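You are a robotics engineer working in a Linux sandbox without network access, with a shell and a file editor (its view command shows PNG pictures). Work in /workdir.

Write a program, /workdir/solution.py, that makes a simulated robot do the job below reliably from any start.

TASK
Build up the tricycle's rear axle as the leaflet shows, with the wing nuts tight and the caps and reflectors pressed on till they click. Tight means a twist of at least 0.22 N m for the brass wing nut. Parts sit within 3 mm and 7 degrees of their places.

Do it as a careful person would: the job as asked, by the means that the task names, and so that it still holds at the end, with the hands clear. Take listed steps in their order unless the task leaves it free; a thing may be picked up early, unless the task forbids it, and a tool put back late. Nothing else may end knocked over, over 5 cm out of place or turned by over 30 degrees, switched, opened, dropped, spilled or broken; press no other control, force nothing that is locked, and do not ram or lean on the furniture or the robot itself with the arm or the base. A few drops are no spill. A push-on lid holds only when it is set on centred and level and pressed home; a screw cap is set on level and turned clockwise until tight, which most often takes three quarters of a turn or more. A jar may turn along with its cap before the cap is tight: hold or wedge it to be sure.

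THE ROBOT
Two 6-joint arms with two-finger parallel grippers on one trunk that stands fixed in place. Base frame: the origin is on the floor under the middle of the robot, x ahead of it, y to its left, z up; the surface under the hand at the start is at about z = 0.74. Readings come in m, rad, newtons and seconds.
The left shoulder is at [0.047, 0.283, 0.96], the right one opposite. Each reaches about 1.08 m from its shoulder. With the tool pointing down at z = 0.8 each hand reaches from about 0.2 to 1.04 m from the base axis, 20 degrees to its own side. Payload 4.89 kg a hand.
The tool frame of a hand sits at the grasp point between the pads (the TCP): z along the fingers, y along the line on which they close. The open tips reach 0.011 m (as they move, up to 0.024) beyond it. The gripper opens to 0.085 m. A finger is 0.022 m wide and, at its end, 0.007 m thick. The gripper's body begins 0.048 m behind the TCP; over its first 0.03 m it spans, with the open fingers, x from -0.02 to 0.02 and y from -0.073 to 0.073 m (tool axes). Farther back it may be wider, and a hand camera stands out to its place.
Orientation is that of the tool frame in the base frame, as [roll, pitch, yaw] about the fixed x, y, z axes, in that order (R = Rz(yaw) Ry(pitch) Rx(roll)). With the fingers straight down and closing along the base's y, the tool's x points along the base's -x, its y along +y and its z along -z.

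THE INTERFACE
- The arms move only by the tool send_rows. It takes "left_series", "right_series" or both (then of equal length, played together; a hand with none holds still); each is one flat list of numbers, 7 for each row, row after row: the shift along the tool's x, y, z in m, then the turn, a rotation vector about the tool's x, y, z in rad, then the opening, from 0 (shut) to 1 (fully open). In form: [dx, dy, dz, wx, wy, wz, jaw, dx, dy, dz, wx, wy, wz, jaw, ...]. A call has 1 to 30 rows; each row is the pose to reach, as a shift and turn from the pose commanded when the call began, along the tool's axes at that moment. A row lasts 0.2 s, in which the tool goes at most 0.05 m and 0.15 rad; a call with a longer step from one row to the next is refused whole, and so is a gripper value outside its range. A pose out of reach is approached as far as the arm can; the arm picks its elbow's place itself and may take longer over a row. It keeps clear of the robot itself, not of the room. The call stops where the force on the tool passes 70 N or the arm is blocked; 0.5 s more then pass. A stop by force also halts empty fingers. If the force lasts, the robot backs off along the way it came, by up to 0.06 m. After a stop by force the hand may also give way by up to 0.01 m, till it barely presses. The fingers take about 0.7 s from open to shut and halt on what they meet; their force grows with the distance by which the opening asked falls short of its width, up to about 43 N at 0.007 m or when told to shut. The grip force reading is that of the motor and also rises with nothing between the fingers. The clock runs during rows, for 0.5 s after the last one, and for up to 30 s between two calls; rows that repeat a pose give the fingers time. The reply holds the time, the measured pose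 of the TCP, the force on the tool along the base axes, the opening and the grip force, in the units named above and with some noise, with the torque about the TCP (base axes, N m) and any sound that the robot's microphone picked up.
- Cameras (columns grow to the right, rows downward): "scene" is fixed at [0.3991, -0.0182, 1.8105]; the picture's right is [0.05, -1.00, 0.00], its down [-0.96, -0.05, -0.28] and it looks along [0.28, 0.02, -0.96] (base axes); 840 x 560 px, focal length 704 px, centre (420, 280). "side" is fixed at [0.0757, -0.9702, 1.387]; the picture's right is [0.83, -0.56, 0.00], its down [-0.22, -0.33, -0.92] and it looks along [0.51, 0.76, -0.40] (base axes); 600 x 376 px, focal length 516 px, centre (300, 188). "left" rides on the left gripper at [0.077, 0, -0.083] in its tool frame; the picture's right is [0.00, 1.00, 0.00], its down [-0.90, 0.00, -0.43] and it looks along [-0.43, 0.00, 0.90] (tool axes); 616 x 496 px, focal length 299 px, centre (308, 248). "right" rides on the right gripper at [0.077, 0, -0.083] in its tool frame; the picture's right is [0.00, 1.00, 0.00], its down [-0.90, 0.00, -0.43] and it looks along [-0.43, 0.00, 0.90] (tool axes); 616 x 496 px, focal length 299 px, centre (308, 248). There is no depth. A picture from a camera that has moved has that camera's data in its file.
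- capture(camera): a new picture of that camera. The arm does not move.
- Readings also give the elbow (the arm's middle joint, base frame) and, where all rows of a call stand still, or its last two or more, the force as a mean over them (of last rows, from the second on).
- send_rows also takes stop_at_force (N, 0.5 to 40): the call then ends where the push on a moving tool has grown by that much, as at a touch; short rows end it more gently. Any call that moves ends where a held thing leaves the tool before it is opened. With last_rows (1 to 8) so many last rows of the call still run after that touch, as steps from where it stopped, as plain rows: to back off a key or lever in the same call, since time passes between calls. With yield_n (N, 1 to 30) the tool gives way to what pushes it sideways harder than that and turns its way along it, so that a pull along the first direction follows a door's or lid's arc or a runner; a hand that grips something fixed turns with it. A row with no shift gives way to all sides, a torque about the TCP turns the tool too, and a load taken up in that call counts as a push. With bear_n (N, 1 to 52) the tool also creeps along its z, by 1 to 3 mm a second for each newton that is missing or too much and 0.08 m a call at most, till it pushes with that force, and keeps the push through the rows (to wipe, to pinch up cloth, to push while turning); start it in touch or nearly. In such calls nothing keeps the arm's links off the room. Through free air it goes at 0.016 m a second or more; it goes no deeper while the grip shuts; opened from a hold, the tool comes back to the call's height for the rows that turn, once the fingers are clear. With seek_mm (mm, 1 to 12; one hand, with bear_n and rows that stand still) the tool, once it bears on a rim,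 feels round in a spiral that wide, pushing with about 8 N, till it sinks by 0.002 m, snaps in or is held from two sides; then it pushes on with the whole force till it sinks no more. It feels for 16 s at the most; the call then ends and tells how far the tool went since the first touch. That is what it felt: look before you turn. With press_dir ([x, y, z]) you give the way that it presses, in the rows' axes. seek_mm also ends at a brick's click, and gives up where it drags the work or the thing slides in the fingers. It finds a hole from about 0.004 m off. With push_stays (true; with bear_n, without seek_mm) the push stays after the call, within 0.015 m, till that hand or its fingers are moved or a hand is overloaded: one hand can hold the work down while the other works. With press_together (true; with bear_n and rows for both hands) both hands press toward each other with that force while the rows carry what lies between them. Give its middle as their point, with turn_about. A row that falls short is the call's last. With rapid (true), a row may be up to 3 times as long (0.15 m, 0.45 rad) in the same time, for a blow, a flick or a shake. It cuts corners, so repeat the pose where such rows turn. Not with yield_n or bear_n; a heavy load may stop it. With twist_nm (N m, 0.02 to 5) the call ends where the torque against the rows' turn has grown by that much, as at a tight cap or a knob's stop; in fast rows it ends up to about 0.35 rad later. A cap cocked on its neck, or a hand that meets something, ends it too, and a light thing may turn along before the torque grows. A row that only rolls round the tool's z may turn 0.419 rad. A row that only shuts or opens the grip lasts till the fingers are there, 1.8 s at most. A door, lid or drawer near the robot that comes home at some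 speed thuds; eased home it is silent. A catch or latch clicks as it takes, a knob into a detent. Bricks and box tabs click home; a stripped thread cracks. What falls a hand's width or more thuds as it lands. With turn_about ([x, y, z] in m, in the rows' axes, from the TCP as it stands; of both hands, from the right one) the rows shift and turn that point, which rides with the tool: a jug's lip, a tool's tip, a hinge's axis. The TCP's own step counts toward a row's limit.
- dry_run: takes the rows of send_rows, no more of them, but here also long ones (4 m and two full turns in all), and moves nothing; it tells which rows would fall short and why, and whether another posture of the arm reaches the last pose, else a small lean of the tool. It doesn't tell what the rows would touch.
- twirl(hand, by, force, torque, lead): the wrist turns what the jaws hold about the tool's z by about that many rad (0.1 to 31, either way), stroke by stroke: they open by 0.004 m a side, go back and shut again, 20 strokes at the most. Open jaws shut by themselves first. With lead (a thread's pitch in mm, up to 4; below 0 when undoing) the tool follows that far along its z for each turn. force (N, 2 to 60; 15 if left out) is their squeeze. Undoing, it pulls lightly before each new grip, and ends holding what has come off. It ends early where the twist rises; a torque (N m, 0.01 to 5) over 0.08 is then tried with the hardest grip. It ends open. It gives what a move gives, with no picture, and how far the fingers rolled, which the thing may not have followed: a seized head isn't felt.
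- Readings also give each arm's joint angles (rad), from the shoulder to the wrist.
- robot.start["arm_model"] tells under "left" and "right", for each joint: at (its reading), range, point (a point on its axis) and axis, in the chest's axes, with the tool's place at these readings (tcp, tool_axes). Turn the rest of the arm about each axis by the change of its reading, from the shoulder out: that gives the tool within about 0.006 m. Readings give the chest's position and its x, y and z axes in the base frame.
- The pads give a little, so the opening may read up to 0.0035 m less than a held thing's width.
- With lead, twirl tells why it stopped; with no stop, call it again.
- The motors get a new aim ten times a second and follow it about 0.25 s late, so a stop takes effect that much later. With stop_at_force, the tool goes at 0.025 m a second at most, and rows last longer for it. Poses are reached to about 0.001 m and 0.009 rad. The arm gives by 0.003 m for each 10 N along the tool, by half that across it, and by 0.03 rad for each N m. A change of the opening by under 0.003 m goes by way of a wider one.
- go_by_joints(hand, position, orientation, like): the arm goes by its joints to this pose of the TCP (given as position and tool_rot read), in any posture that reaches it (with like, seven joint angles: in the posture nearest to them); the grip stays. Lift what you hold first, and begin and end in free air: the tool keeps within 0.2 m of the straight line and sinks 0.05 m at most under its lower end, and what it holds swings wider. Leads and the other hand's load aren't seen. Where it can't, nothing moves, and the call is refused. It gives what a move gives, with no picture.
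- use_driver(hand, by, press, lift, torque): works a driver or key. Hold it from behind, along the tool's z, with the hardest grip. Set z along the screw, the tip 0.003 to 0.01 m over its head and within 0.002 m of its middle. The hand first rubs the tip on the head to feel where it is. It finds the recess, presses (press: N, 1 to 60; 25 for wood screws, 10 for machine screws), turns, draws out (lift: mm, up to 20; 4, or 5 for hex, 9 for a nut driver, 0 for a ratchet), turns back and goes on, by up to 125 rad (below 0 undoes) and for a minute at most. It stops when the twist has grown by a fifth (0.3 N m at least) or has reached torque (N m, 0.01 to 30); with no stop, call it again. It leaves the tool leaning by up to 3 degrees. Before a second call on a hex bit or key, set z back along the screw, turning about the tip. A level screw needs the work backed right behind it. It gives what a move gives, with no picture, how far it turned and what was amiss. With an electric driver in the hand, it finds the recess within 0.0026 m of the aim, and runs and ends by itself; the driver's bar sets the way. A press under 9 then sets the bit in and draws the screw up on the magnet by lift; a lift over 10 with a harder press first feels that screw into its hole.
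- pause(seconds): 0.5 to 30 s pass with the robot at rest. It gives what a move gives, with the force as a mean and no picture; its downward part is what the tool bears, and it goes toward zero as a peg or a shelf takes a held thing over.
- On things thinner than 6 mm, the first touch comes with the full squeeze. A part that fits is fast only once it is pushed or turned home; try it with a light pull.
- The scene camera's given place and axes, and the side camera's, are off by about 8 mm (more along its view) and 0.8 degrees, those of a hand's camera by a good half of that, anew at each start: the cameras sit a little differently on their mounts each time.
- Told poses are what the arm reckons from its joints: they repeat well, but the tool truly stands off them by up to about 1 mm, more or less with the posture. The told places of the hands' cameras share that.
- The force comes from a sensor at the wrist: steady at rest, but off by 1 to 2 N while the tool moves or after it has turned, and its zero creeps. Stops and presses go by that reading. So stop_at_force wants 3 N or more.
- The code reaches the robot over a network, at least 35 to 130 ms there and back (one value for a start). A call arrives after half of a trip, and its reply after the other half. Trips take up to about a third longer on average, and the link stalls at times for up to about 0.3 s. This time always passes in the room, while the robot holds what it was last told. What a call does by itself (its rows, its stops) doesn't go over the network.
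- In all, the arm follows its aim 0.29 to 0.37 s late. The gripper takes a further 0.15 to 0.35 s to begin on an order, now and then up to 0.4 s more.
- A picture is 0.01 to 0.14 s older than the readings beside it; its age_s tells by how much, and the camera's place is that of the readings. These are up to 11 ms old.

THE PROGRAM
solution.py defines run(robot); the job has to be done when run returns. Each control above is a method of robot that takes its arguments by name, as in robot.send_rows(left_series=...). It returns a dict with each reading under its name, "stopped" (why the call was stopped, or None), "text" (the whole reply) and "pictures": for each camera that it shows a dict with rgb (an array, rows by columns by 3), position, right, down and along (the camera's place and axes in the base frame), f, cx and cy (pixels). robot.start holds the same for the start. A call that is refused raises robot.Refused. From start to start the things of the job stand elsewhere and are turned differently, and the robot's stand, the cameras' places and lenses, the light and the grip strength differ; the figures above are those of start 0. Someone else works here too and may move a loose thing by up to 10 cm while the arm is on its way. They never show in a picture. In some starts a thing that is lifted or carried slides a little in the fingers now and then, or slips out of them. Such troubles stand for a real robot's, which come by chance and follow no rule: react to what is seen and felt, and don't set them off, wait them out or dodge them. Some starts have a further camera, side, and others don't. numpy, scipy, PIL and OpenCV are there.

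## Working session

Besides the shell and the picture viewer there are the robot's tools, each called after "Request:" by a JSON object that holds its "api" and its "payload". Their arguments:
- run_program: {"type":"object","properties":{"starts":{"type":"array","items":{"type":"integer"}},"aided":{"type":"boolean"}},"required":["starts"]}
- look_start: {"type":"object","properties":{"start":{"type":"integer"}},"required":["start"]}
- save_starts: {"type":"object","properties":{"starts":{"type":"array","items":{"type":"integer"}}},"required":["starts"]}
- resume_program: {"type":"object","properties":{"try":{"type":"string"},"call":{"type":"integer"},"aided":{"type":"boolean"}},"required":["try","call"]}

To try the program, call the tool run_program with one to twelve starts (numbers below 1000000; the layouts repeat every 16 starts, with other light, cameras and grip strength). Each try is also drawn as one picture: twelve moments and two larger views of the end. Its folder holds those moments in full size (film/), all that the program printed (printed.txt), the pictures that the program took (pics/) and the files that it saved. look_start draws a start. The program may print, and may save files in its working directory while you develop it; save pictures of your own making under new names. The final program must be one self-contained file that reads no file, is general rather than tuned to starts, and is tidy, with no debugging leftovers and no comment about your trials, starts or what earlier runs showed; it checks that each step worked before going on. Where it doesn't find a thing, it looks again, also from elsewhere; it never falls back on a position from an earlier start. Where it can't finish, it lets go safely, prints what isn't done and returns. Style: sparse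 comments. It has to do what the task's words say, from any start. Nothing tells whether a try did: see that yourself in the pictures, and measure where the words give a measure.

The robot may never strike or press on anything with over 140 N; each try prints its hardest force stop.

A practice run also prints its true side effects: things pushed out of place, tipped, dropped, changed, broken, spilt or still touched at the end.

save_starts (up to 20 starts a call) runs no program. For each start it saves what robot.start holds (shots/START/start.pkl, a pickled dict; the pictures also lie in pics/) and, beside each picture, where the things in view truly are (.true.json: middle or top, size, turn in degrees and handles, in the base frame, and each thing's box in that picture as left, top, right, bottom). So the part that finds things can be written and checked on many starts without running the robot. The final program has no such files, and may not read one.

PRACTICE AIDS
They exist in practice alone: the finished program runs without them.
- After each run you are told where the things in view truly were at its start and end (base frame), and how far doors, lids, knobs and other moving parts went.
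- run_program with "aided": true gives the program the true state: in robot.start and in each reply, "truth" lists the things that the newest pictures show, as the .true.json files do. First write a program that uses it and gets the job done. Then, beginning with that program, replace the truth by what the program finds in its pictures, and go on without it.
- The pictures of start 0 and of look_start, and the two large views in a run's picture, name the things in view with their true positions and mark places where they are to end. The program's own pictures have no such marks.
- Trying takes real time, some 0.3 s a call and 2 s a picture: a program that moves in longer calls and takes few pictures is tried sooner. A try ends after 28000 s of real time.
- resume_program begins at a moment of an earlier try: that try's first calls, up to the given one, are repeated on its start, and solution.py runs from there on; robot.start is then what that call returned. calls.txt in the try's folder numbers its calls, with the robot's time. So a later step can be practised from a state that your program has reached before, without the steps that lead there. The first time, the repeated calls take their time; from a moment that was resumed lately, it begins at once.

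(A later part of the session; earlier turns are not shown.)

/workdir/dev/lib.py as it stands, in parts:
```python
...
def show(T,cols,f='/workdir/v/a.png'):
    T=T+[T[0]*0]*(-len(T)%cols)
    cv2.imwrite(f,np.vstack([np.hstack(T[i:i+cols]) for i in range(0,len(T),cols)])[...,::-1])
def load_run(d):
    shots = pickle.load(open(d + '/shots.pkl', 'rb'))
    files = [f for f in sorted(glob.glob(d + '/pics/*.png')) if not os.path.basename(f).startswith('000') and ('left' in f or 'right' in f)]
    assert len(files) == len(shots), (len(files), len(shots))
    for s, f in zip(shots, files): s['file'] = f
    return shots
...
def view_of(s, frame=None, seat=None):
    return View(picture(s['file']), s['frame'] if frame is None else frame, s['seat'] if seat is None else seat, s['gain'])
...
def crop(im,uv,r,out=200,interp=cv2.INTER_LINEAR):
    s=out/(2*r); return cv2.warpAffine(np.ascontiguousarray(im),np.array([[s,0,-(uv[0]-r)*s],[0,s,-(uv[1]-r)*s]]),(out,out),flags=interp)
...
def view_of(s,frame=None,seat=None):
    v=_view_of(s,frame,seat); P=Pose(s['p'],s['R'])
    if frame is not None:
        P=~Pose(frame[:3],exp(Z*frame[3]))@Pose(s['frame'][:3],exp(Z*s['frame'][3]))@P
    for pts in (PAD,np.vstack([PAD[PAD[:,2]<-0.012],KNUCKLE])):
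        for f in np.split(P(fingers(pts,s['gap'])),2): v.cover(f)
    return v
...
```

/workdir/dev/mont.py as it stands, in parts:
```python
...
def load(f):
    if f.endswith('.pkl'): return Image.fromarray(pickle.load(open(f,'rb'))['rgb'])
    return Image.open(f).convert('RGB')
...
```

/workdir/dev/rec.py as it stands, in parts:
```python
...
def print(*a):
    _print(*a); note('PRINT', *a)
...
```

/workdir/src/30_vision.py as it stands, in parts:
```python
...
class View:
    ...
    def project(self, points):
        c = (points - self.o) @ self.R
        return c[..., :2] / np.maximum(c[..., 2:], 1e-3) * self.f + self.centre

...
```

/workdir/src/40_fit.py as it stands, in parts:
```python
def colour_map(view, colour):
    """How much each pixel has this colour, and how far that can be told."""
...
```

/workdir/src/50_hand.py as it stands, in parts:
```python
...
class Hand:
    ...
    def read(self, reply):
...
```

View /workdir/start0/pics/000_scene.png

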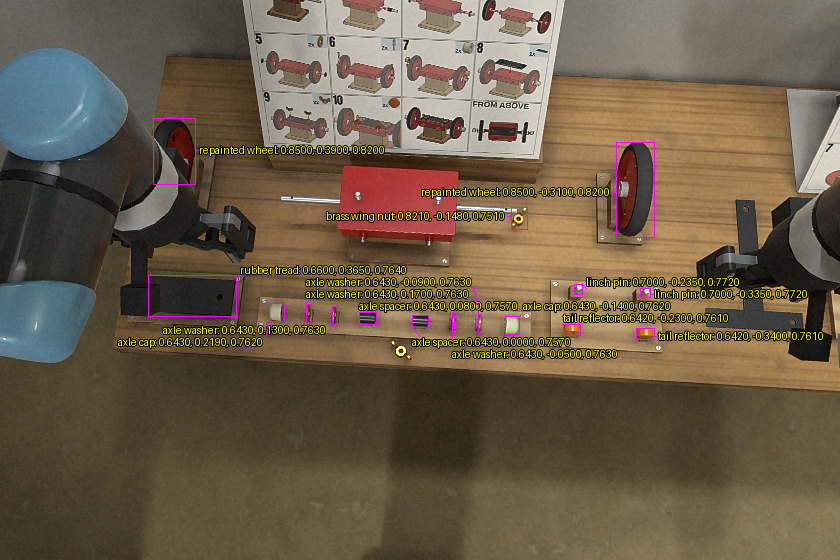

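```bash
cd /workdir && ls runs runs/013_start35 runs/013_start35/film && cat runs/013_start35/log.txt | cut -c1-170 && cat runs/013_start35/printed.txt | tail -20; nproc; free -g
```

```text
runs:
002_start0
003_start0
004_start0
005_start0
006_start0
007_start0
008_start0
009_start0
010_start16
010_start19
011_start16
012_start18
012_start20
012_start22
012_start23
012_start24
012_start25
012_start26
012_start27
012_start28
012_start29
012_start30
012_start31
013_start32
013_start35
014_start35

runs/013_start35:
calls.txt
film
film.png
log.txt
pics
printed.txt
shots.pkl
solution.py

runs/013_start35/film:
00_0s.png
01_37s.png
02_65s.png
03_109s.png
04_159s.png
05_204s.png
06_296s.png
07_371s.png
08_522s.png
09_729s.png
10_809s.png
11_934s.png
  15.8 frame left [899.9 140.2 739.9  -0.5] [-0.7 -1.5  0.2  6.8  1.4  9.7]
  33.5 frame right [900.5 141.  740.6   0.3] [ 1.5 -0.2 10.1  8.4 -1.4 -2.5]
  33.5 plan right spacer 4.8 right w17 off [-3.   0.  23.2] tilt 15>15 turn 0 to [ -3. -97. 100.]
  37.5 sight right spacer [-0.6  0.4  0. ] [0.  0.  2.2] 0.8
  42.2 gripped [0.2 0.1 0.1] 0.0165 [-2.4  0.3  1.1]
  47.7 sight right spacer [-0.7  0.   2.6] [-25.1  -0.   -6.7] 0.89
  57.3 pushed [-0.4 -0.1  0.6] [-1.4 -0.7  0.7] 
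  60.5 sight right spacer [ 0.5 -1.7  0. ] [0. 0. 0.] 0.69
  60.5 plan left spacer 2.9 left w17 off [-3.   0.  21.7] tilt 0>0 turn 0 to [ -3.  97. 100.]
  68.6 sight left spacer [-1.1 -0.8  0. ] [-0.   0.   4.8] 0.81
  73.3 gripped [-0.4  0.8 -1.2] 0.0165 [ 0.5 -0.4  0.1]
  78.8 sight left spacer [-0.  -0.   3.1] [29.1  0.   0. ] 0.85
  88.3 pushed [ 0.  -0.2 -0.2] [-0.   0.9 -0.6] 
  91.6 sight left spacer [ 0.9 -5.9  0. ] [0. 0. 0.] 0.54
  91.6 plan left washer 0.3 left w28 off [-0.   0.  19.1] tilt 15>15 turn 0 to [ -3.  110.5 100. ]
  94.5 sight left washer [0.2 0.2 0. ] [0.  0.  0.5] 0.83
  99.2 gripped [-0.8  0.2  0.2] 0.0272 [0.1 0.1 0.8]
 104.5 sight left washer [0.  0.1 0.4] [-3.9  0.   0. ] 0.93
 113.0 pushed [-0.1 -0.5 -0.3] [-0.   0.4  1. ] 
 116.5 sight left washer [-0.1  1.2  0. ] [0. 0. 0.] 0.89
 116.5 plan right washer 1.2 right w28 off [ 0.   0.  19.1] tilt 15>15 turn 0 to [  -3.  -110.5  100. ]
 124.9 sight right washer [ 0.2 -0.   0. ] [-0.   0.   3.3] 0.87
 129.9 gripped [-0.1  0.8  0.5] 0.028 [ 0.9  0.4 -0.2]
 135.2 sight right washer [ 0.2  0.  -0.6] [ 2.3 -0.   0.6] 0.91
 143.6 pushed [-0.1  0.1 -0. ] [-0.2 -1.7  0.1] 
 147.1 sight right washer [-0.1  0.2  0. ] [0. 0. 0.] 0.9
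 148.9 spots [(np.float64(0.5), array([ -84., -148.,   12.])), (np.float64(0.47), array([ -36., -152.,   12.]))]
 159.2 inspect left wing nut [ -84. -148.   12.] [ -81.6 -144.8    1.1] 0 0.8306
 161.8 spots [(np.float64(0.31), array([ -84., -144.,   12.])), (np.float64(0.15), array([ -32., -136.,   12.]))]
 173.3 inspect right wing nut [ -84. -144.   12.] [ -81.7 -145.1    0. ] 0 0.8914
 173.3 plan right wing nut 3.8 left w41 off [ 8.5 -0.  31. ] tilt 22>23 turn 16 to [-30. 252.   0.]
 187.0 sight right wing nut [-1.8  0.8  0. ] [-0.   0.   3.4] 0.86
 194.1 gripped [-0.3 -0.  -0.3] 0.0412 [-0.4 -0.2  2.3]
 204.3 set down [-30.  252.1   2.4] True
 209.3 spots [(np.float64(0.59), array([-32., 252.,  12.]))]
 223.5 inspect right wing nut [-32. 252.  12.] [-27.4 252.2  -0.3] 0 0.921
 223.5 plan left wing nut 0.9 left w41 off [ 3.8 -0.  28.2] tilt 15>15 turn 47 to [ 35. 252.   0.]
 234.8 sight left wing nut [ 0.2 -0.2  0. ] [-0.  -0.  -0.1] 0
 234.8 PRINT left wing nut: it is not where it was
 243.3 spots [(np.float64(0.5), array([ -36., -148.,   12.])), (np.float64(0.34), array([-12.,  80., 128.])), (np.float64(0.16), array([-36., 236.,  12.]))]
 253.7 inspect left wing nut [ -36. -148.   12.] [ -32.8 -146.8   -0.1] 0 0.8969
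 253.7 plan left wing nut 2.2 right w41 off [-8.8 -0.  29.2] tilt 37>38 turn 32 to [ -30. -252.    0.]
 266.1 sight left wing nut [0.3 0.6 0. ] [0.  0.  0.6] 0.69
 272.2 gripped [0.1 0.  0.3] 0.0412 [-0.2  0.1  0.2]
 290.8 set down [ -29.4 -251.9    0.3] True
 296.4 spots []
 298.2 spots [(np.float64(0.52), array([ -32., -248.,   12.]))]
 318.8 inspect left wing nut [ -32. -248.   12.] [ -30.1 -251.5    0.1] 0 0.9093
 318.8 plan right wheel 0.4 right w22 off [ 0.  0. 75.] tilt 15>15 turn 0 to [  -3. -131.  100.]
 323.2 sight right wheel [-0.1 -0.6  0. ] [-0.  -0.  -0.2] 0.94
 327.9 gripped [ 0.6 -0.3  0.4] 0.0221 [-0.2 -0.2  0.5]
 333.0 sight right wheel [ 0.1  0.  -0.4] [0.  7.1 0. ] 0.95
 341.0 pushed [-0.4  0.6  0.1] [-0.6 -4.7 -1.5] 
 344.6 sight right wheel [1.4 0.  0. ] [0. 0. 0.] 0.95
 344.6 plan left wheel 0.2 left w22 off [ 0.  0. 75.] tilt 15>15 turn 0 to [ -3. 131. 100.]
 351.3 sight left wheel [ 1.  -0.1  0. ] [-0.   0.  -0.1] 0.94
 356.0 gripped [ 0.1 -0.1  0.3] 0.0221 [-0.5  0.1  0.1]
 361.1 sight left wheel [-0.7 -0.   2.6] [ 0.  -9.7  0. ] 0.94
 369.2 pushed [ 0.3 -1.7  0.4] [-0.3  4.3 -2.5] 
 372.4 sight left wheel [ 1.9 -0.9  0. ] [0. 0. 0.] 0.94
 372.4 plan left washer 0.6 left w28 off [-0.   0.  19.1] tilt 15>15 turn 0 to [ -3.  151.3 100. ]
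 377.8 sight left washer [-0.  -0.1  0. ] [-0.  -0.   0.9] 0.81
 382.6 gripped [ 0.2 -0.4  0.4] 0.0269 [ 0.2  0.1 -0.4]
 388.5 sight left washer [-0.  -0.2 -0.8] [-3.5 -0.   0. ] 0.93
 394.7 pushed [ 0.4 -0.2  0.3] [-0.5  1.4  0.5] 
 398.0 sight left washer [ 0.1 -0.8  0. ] [0. 0. 0.] 0.92
 398.0 plan right washer 1.2 right w28 off [-0.   0.  19.1] tilt 15>15 turn 0 to [  -3.  -151.3  100. ]
 405.1 sight right washer [ 0.2 -0.3  0. ] [-0.   0.  -0.2] 0.84
 409.9 gripped [1.2 0.4 0.4] 0.0272 [ 0.3 -0.3  0.3]
 415.9 sight right washer [ 0.   0.1 -0.4] [ 3.5 -0.  -0. ] 0.93
 419.8 rim [ -0.1 -22.8  -0.1]
 433.9 sought [-0.4  2.1  0.2]
 433.9 pushed [-0.4  2.1  0.2] [-0.8 -1.1 -0.5] 
 437.1 sight right washer [-0.1  0.6  0. ] [0. 0. 0.] 0.92
 437.1 plan right linch pin 3.2 right w9 off [-0.5  0.  35.5] tilt 15>15 turn 0 to [  -3.  -158.   106.5]
 440.8 sight right linch pin [0.3 1.  0. ] [0.  0.  9.8] 0.52
 445.9 gripped [-0.2  0.4 -0.5] 0.0084 [ 0.2 -0.3  0. ]
 452.1 sight right linch pin [-0.6 -2.3  8.8] [29.6 -7.8  0. ] 0.49
 458.1 pushed [ 0.3 -0.1 -0.5] [ 0.2 -0.   0.7] 
 461.1 sight right linch pin [-0.9 -1.5  0. ] [0. 0. 0.] 0.73
 461.1 plan left linch pin 3.5 left w9 off [-0.5  0.  32.5] tilt 15>15 turn 0 to [ -3.  158.  106.5]
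 471.2 sight left linch pin [ 0.5 -6.3  0. ] [ 0.  0. 21.] 0.48
 476.2 gripped [ 0.5  0.3 -1. ] 0.0084 [0.8 0.6 0.5]
 483.1 sight left linch pin [-0.   0.7  2.6] [-13.7  -0.   -0. ] 0.65
 489.1 pushed [ 0.3 -0.1 -0.2] [ 0.1 -0.3  0.7] 
 492.3 sight left linch pin [1.1 2.6 0. ] [0. 0. 0.] 0.78
 492.3 plan left cap 0.6 left w26 off [ 1.5  0.  19.2] tilt 0>0 turn 0 to [ -3. 173. 100.]
 495.0 sight left cap [-0.4 -1.3  0. ] [-0.  -0.   2.3] 0.88
 500.0 gripped [ 0.1 -0.7 -0.1] 0.0252 [-0.2  0.7 -0.2]
 505.0 sight left cap [-0.   0.   1.1] [-41.5  -0.   -0.1] 0.69
 510.6 pushed [ 0.2  1.2 -0.6] [1.1 1.8 0.1] 
 514.2 pressed [-0.   0.  -0.4] [-0.8  3.3  0.8] heard: snap
 517.5 sight left cap [ 0.2 -1.4  0. ] [0. 0. 0.] 0.87
 517.5 plan right cap 1.3 right w26 off [ 1.4  0.  18.9] tilt 15>15 turn 0 to [  -3. -173.  100.]
 525.2 sight right cap [-0.3  3.   0. ] [ 0.   0.  -1.8] 0.85
 529.9 gripped [-0.7  0.2 -0.3] 0.0252 [ 0.2 -0.4  0.6]
 535.0 sight right cap [ 0.  -1.7  6.4] [-42.7   0.    0.1] 0.36
 540.6 pushed [-0.4 -1.1 -0.3] [-0.7 -1.5 -0.6] 
 544.5 pressed [-0.5  0.4 -0.6] [ 0.8 -2.6 -0.7] heard: snap
 547.8 sight right cap [-0.2  7.7  0. ] [0. 0. 0.] 0.8
 547.8 plan left tread 3.0 left w56 off [ 0.   0.  18.4] tilt 0>0 turn 0 to [ -3.   0. 121.]
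 556.2 sight left tread [ 0.4 -0.3  0. ] [ 0.  0. -0.] 0.96
 561.8 gripped [-0.2 -0.   0.1] 0.056 [-0.5  0.4  2.3]
 568.1 sight left tread [-0.   0.  -2.3] [ 0.8 -0.  -0. ] 0.97
 573.7 pushed [-0.5 -0.8  0.1] [-0.3  0.5  0.6] 
 576.9 sight left tread [-0.3 -3.1  0. ] [0. 0. 0.] 0.96
 576.9 plan left wing nut 1.5 right w41 off [10.2  0.  26.7] tilt 30>30 turn 2 to [ -8.   0. 124.]
 591.4 sight left wing nut [ 0.5 -0.2  0. ] [ 0.  -0.  -1.5] 0.94
 597.5 gripped [-0.2  0.3  1. ] 0.0412 [0.5 0.5 2.5]
 608.2 set down [ -8.3   1.5 123.7] True
 612.8 spots [(np.float64(0.79), array([ -4.,   4., 128.])), (np.float64(0.38), array([-36., 236.,  12.])), (np.float64(0.19), array([-36.,  72., 128.])), (np.float64(0.1
 627.8 inspect left wing nut [ -4.   4. 128.] [ -8.6   1.9 123.9] 0 0.8426
 627.8 plan left wing nut 2.7 left w17 off [ 0.  0. 27.] tilt 0>0 turn 1 to [ -3.  58. 124.]
 633.8 sight left wing nut [-0.5  0.4  0. ] [-0.   0.   1.3] 0.87
 639.3 gripped [-0.3 -0.9  0.5] 0.0171 [-0.5  0.2  0.5]
 643.8 sight left wing nut [ 1.5 -2.7  2.2] [-13.8  -7.9  -0. ] 0.85
 647.5 on stud [ -3.2  58.2 130.8]
 654.0 turned [ -2.6  57.1 130.1] [-0.7 -0.8  0.6]
 656.6 pull True [ -2.7  57.1 130.2]
 656.6 pushed [-0.3  0.2  6.2] [ 0.2 -0.1  0. ] 
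 672.0 stroke 0 [-0.3 -0.2 -0. ] [-1.9  0.8 -5.1] 0.0216 [ 0.   0.1 -0.1] None
 680.2 stroke 1 [-0.3 -0.2 -0. ] [-1.9  0.8 -4.5] 0.0207 [ 0.1 -0.1  0.4] None
 688.3 stroke 2 [-0.3 -0.3 -0.1] [-2.8  0.8 -4.5] 0.0213 [-0.1 -0.2 -0. ] None
 696.8 stroke 3 [-0.2 -0.3 -0. ] [-2.3 -0.2 -4.5] 0.0216 [-0.1 -0.2  0.1] None
 705.0 stroke 4 [-0.3 -0.2 -0.1] [-1.5  0.3 -4.1] 0.0213 [ 0.   0.1 -0.2] None
 712.7 stroke 5 [-0.4 -0.2 -0. ] [-1.   1.9 -5.3] 0.0213 [ 0.1 -0.2 -0.1] None
 720.5 stroke 6 [-0.3 -0.2 -0. ] [-1.1  1.  -4.9] 0.0221 [0.1 0.  0.1] None
 728.8 stroke 7 [-0.3 -0.2  0. ] [-1.4  1.  -4.2] 0.0213 [ 0.1 -0.2 -0.4] None
 740.6 stroke 8 [-0.4 -0.2 -0. ] [-1.6  1.  -4.7] 0.0216 [-0.2  0.1 -0.6] None
 752.1 stroke 9 [-0.2 -0.2 -0. ] [-1.3  0.3 -5.1] 0.0221 [-0.1  0.1 -0.1] None
 760.4 stroke 10 [-0.1 -0.  -0. ] [-0.1  0.4 -1. ] 0.0207 [0.1 0.  0.1] stopped in row 11 (left hand): the torque grew by the amount asked; the commanded pose is now the 
 761.3 tight 0.04 
 762.2 tight 0.07 
 763.1 tight 0.08 
 764.0 tight 0.14 
 764.9 tight 0.15 
 765.8 tight 0.16 
 766.7 tight 0.19 
 767.6 tight 0.23 
 768.6 tight 0.26 
 769.5 tight 0.29 
 771.1 tight 0.28 
 772.0 tight 0.4 
 773.2 PRINT left wing nut: the left hand was stopped: stopped in row 2 (left hand): the held thing left the tool; the commanded pose is now the measured one
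 776.6 spots [(np.float64(0.65), array([ 12.,  48., 128.])), (np.float64(0.53), array([-36., 244.,  12.])), (np.float64(0.22), array([-44., -80., 128.]))]
 785.2 inspect left wing nut [ 12.  48. 128.] [ -3.1  57.5 124.1] 0 0.8085
 785.2 plan left wing nut 2.5 left w17 off [ 0.  0. 27.] tilt 0>0 turn 4 to [ -3.  58. 124.]
 795.9 sight left wing nut [0.7 0.7 0. ] [-0.   0.  -0.7] 0.83
 801.5 gripped [-0.1  0.2  0.7] 0.0171 [ 0.3 -0.2  0.4]
 803.8 PRINT left wing nut: the part has slipped in the left hand
 806.7 spots [(np.float64(0.64), array([ 12.,  48., 128.])), (np.float64(0.52), array([-36., 244.,  12.])), (np.float64(0.22), array([-44., -80., 128.]))]
 815.2 inspect left wing nut [ 12.  48. 128.] [ -2.9  57.5 123.8] 0 0.7997
 815.2 plan left wing nut 2.5 left w17 off [ 0.  0. 27.] tilt 0>0 turn 4 to [ -3.  58. 124.]
 825.8 sight left wing nut [0.7 1.1 0. ] [ 0.  -0.  -0.8] 0.84
 831.5 gripped [-0.3 -0.2 -0.6] 0.0171 [-1.   0.1  0.5]
 833.6 PRINT left wing nut: the part has slipped in the left hand
 836.5 spots [(np.float64(0.59), array([ 12.,  48., 128.])), (np.float64(0.51), array([-36., 244.,  12.])), (np.float64(0.22), array([-40., -84., 128.]))]
 845.0 inspect left wing nut [ 12.  48. 128.] [ -2.9  57.5 123.6] 0 0.8169
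 845.0 plan left wing nut 2.5 left w17 off [ 0.  0. 27.] tilt 0>0 turn 4 to [ -3.  58. 124.]
 855.5 sight left wing nut [0.4 0.7 0. ] [ 0.  -0.  -0.7] 0.84
 860.9 gripped [ 0.1  0.  -0.4] 0.0171 [-1.   0.7 -0.2]
 863.2 PRINT left wing nut: the part has slipped in the left hand
 866.1 spots [(np.float64(0.62), array([  8.,  48., 128.])), (np.float64(0.51), array([-36., 244.,  12.])), (np.float64(0.23), array([-40., -84., 128.]))]
 874.7 inspect left wing nut [  8.  48. 128.] [ -3.1  57.5 123.7] 0 0.8059
 874.7 plan left wing nut 2.5 left w17 off [ 0.  0. 27.] tilt 0>0 turn 4 to [ -3.  58. 124.]
 885.4 sight left wing nut [0.6 1.  0. ] [-0.  0. -1.] 0.84
 890.9 gripped [-0. -0. -0.] 0.0171 [ 0.6 -0.9  0.4]
 893.0 PRINT left wing nut: the part has slipped in the left hand
 896.0 spots [(np.float64(0.67), array([ 12.,  48., 128.])), (np.float64(0.53), array([-36., 244.,  12.])), (np.float64(0.23), array([-44., -80., 128.]))]
 904.4 inspect left wing nut [ 12.  48. 128.] [ -3.1  57.2 123.5] 0 0.8046
 904.4 plan left wing nut 2.5 left w17 off [ 0.  0. 27.] tilt 0>0 turn 4 to [ -3.  58. 124.]
 914.9 sight left wing nut [0.6 1.2 0. ] [ 0.  -0.  -0.8] 0.85
 920.3 gripped [0.3 0.4 0.2] 0.0171 [ 0.  -0.3  0.5]
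 922.5 PRINT left wing nut: the part has slipped in the left hand
 925.5 spots [(np.float64(0.62), array([ 12.,  48., 128.])), (np.float64(0.52), array([-36., 244.,  12.])), (np.float64(0.2), array([-44., -80., 128.]))]
 933.9 inspect left wing nut [ 12.  48. 128.] [ -3.1  57.5 123.8] 0 0.8014
 933.9 PRINT Stopped: the left wing nut does not go on.
 933.9 PRINT Not done: left wing nut, right wing nut, right reflector, left reflector.
left wing nut: it is not where it was
left wing nut: the left hand was stopped: stopped in row 2 (left hand): the held thing left the tool; the commanded pose is now the measured one
left wing nut: the part has slipped in the left hand
left wing nut: the part has slipped in the left hand
left wing nut: the part has slipped in the left hand
left wing nut: the part has slipped in the left hand
left wing nut: the part has slipped in the left hand
Stopped: the left wing nut does not go on.
Not done: left wing nut, right wing nut, right reflector, left reflector.
2
               total        used        free      shared  buff/cache   available
Mem:               3           0           3           0           0           3
Swap:              0           0           0
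```

View /workdir/runs/013_start35/film.png

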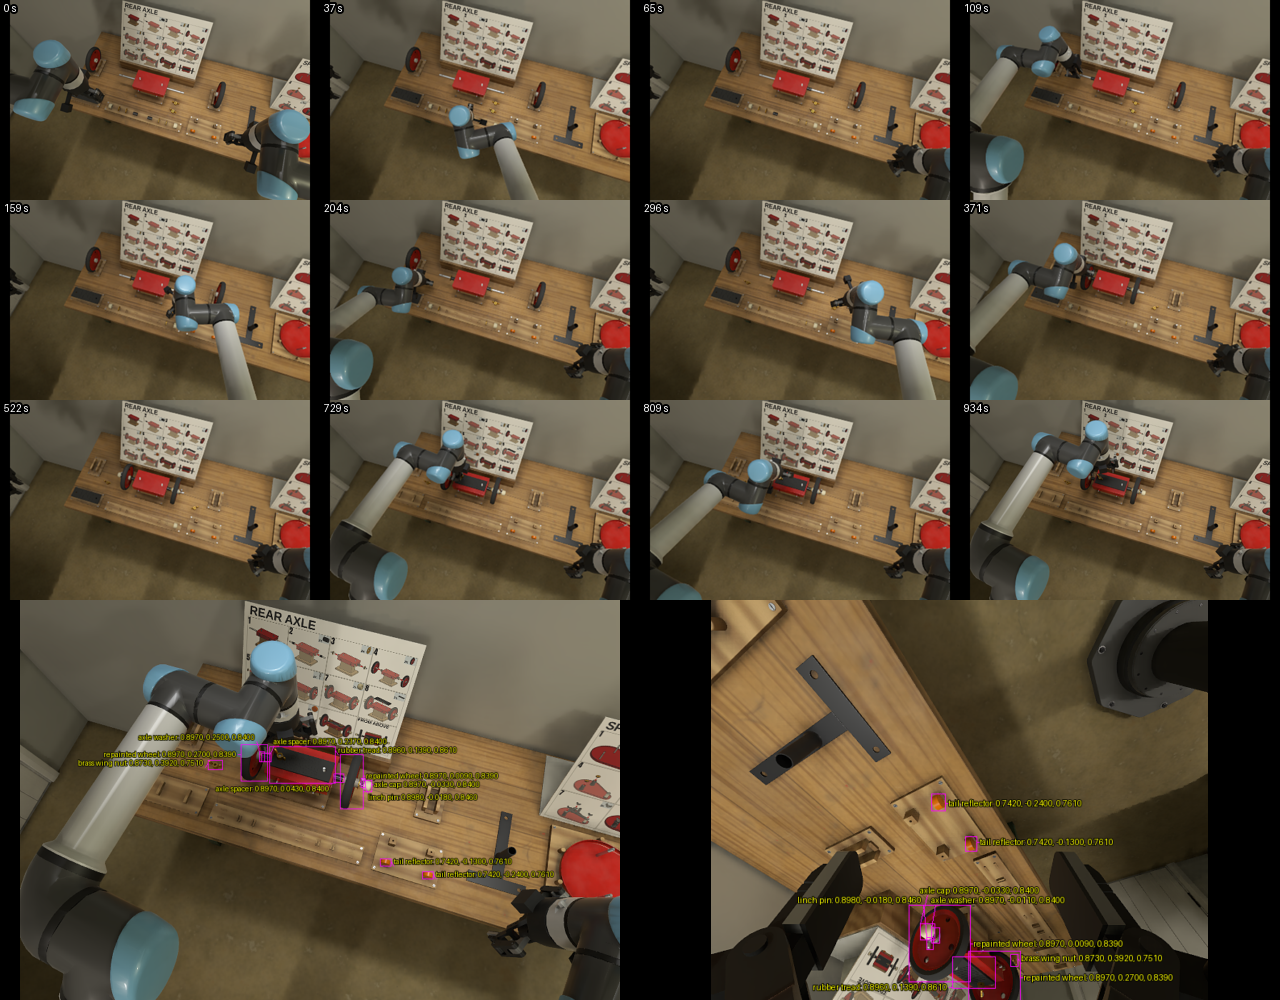

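```bash
cd /workdir && cat runs/013_start32/log.txt | cut -c1-200; tail -12 runs/013_start32/calls.txt | cut -c1-260; python3 -c "
import json
for t in json.load(open('shots/0/pics/000_scene.true.json'))['things']: print(t)
"
```

```text
  16.2 frame left [800.5  38.8 741.1  -2.2] [ 0.4 -4.4 13.2 -0.7  3.9 -2.2]
  34.2 frame right [800.5  38.5 740.2  -1.2] [ -1.   -1.8 -10.4   3.7   3.9   4.8]
  34.2 plan right spacer 2.8 right w17 off [-3.   0.  21.7] tilt 0>0 turn 0 to [ -3. -97. 100.]
  38.2 sight right spacer [-1.3  1.   0. ] [ 0.  -0.   1.3] 0.79
  43.1 gripped [ 0.2  0.3 -0. ] 0.0165 [-0.1 -0.   0.4]
  48.6 sight right spacer [-0.  -0.   2.5] [-31.7  -0.   -0. ] 0.87
  58.4 pushed [-0.2 -0.1 -0.1] [-0.8 -1.1  0. ] 
  61.7 sight right spacer [ 0.4 -2.3  0. ] [0. 0. 0.] 0.58
  61.7 plan left spacer 2.8 left w17 off [-3.   0.  21.7] tilt 0>0 turn 0 to [ -3.  97. 100.]
  70.1 sight left spacer [-0.6 -0.9  0. ] [-0. -0.  4.] 0.81
  75.0 gripped [ 0.7  0.  -0. ] 0.0165 [-2.1 -0.4  0.8]
  80.5 sight left spacer [-0.  -0.   3.2] [23.2  0.   0.1] 0.85
  88.5 pushed [ 0.1 32.5 -0.2] [-2.1 -1.2 -1.7] 
  88.5 PRINT Stopped: the left spacer does not go home.
  88.5 PRINT Not done: left spacer, left washer, right washer, right wheel, left wheel, left washer, right washer, right linch pin, left linch pin, left cap, right cap, left tread, left wing nut, righ
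34 61.9 s capture
35 66.7 s send_rows
36 70.1 s send_rows
37 70.2 s capture
38 73.4 s send_rows
39 75.0 s send_rows
40 77.3 s send_rows
41 80.5 s send_rows
42 80.7 s capture
43 81.9 s send_rows
44 84.8 s send_rows
45 88.5 s send_rows
{'name': 'axle spacer', 'centre': [0.643, 0.08, 0.757], 'size': [0.017, 0.017, 0.024], 'yaw': 0.0, 'tilt': 90, 'foot_top_z': [0.747, 0.768], 'box': [359, 312, 376, 324]}
{'name': 'axle washer', 'centre': [0.643, 0.13, 0.763], 'size': [0.028, 0.028, 0.002], 'yaw': 0.0, 'tilt': 90, 'foot_top_z': [0.745, 0.78], 'box': [332, 306, 337, 324]}
{'name': 'axle washer', 'centre': [0.643, 0.17, 0.763], 'size': [0.028, 0.028, 0.002], 'yaw': 0.0, 'tilt': 90, 'foot_top_z': [0.745, 0.78], 'box': [306, 304, 311, 323]}
{'name': 'repainted wheel', 'centre': [0.85, 0.39, 0.82], 'size': [0.143, 0.143, 0.038], 'yaw': 0.0, 'tilt': 90, 'foot_top_z': [0.74, 0.9], 'box': [153, 118, 195, 184]}
{'name': 'linch pin', 'centre': [0.7, -0.235, 0.772], 'size': [0.009, 0.009, 0.041], 'yaw': -90.0, 'tilt': 0, 'foot_top_z': [0.752, 0.793], 'box': [574, 284, 582, 294]}
{'name': 'axle spacer', 'centre': [0.643, 0.0, 0.757], 'size': [0.017, 0.017, 0.024], 'yaw': 0.0, 'tilt': 90, 'foot_top_z': [0.747, 0.768], 'box': [412, 315, 428, 327]}
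{'name': 'axle washer', 'centre': [0.643, -0.05, 0.763], 'size': [0.028, 0.028, 0.002], 'yaw': 0.0, 'tilt': 90, 'foot_top_z': [0.745, 0.78], 'box': [452, 313, 454, 331]}
{'name': 'axle washer', 'centre': [0.643, -0.09, 0.763], 'size': [0.028, 0.028, 0.002], 'yaw': 0.0, 'tilt': 90, 'foot_top_z': [0.745, 0.78], 'box': [478, 314, 481, 333]}
{'name': 'repainted wheel', 'centre': [0.85, -0.31, 0.82], 'size': [0.143, 0.143, 0.038], 'yaw': 0.0, 'tilt': 90, 'foot_top_z': [0.74, 0.9], 'box': [616, 142, 654, 237]}
{'name': 'linch pin', 'centre': [0.7, -0.335, 0.772], 'size': [0.009, 0.009, 0.041], 'yaw': -90.0, 'tilt': 0, 'foot_top_z': [0.752, 0.793], 'box': [640, 288, 650, 297]}
{'name': 'rubber tread', 'centre': [0.66, 0.365, 0.764], 'size': [0.156, 0.056, 0.006], 'yaw': -90.0, 'tilt': 0, 'foot_top_z': [0.761, 0.767], 'box': [148, 275, 236, 316]}
{'name': 'axle cap', 'centre': [0.643, 0.219, 0.762], 'size': [0.026, 0.026, 0.019], 'yaw': 0.0, 'tilt': 90, 'foot_top_z': [0.746, 0.777], 'box': [269, 303, 284, 321]}
{'name': 'tail reflector', 'centre': [0.642, -0.23, 0.761], 'size': [0.025, 0.025, 0.011], 'yaw': -90.0, 'tilt': 90, 'foot_top_z': [0.746, 0.776], 'box': [563, 324, 580, 335]}
{'name': 'brass wing nut', 'centre': [0.821, -0.148, 0.751], 'size': [0.041, 0.017, 0.023], 'yaw': 147.0, 'tilt': 0, 'foot_top_z': [0.74, 0.763], 'box': [511, 207, 527, 229]}
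{'name': 'axle cap', 'centre': [0.643, -0.14, 0.762], 'size': [0.026, 0.026, 0.019], 'yaw': 0.0, 'tilt': 90, 'foot_top_z': [0.746, 0.777], 'box': [505, 316, 519, 334]}
{'name': 'tail reflector', 'centre': [0.642, -0.34, 0.761], 'size': [0.025, 0.025, 0.011], 'yaw': -90.0, 'tilt': 90, 'foot_top_z': [0.746, 0.776], 'box': [636, 328, 654, 339]}
```

```bash
cd /workdir && cat > dev/g1.py <<'E'
exec(open('/workdir/dev/lib.py').read())
S=load_run('runs/013_start35'); T=[]
for t,p in ((296.4,(-30,-251.5,0)),(298.2,(-30,-251.5,0)),(266.1,(-32.8,-146.8,0)),(161.8,(-81.7,-145,0))):
    s=min(S,key=lambda s:abs(s['t']-t)); v=view_of(s); uv=v.project(mm(*p)+.01*Z)
    a,b=colour_map(v,'brass')
    T+=[crop(v.raw.astype(np.uint8),uv,40,280,cv2.INTER_NEAREST),crop((np.dstack([a,a,1-b])*255).astype(np.uint8),uv,40,280,cv2.INTER_NEAREST)]
    u=uv.round().astype(int); print(t,s['gain'],v.raw[u[1],u[0]-12:u[0]+13:3].astype(int).tolist())
show(T,4)
E
python3 dev/g1.py
```

```text
296.4 [1.   0.96 0.99] [[95, 63, 14], [87, 55, 5], [250, 242, 191], [123, 111, 64], [93, 75, 52], [117, 101, 61], [251, 246, 197], [71, 47, 2], [87, 60, 14]]
298.2 [1.   0.96 0.99] [[138, 107, 45], [70, 45, 0], [229, 219, 129], [71, 55, 17], [73, 53, 36], [84, 60, 6], [223, 204, 113], [84, 50, 0], [95, 61, 13]]
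266.1 [1.   0.96 0.99] [[236, 237, 177], [206, 199, 139], [84, 67, 45], [83, 67, 47], [85, 68, 49], [82, 65, 47], [106, 89, 43], [234, 238, 183], [219, 220, 156]]
161.8 [1.   0.96 0.99] [[100, 79, 55], [148, 128, 66], [217, 200, 108], [55, 40, 5], [59, 46, 30], [84, 69, 21], [217, 211, 125], [107, 88, 37], [97, 75, 50]]
```

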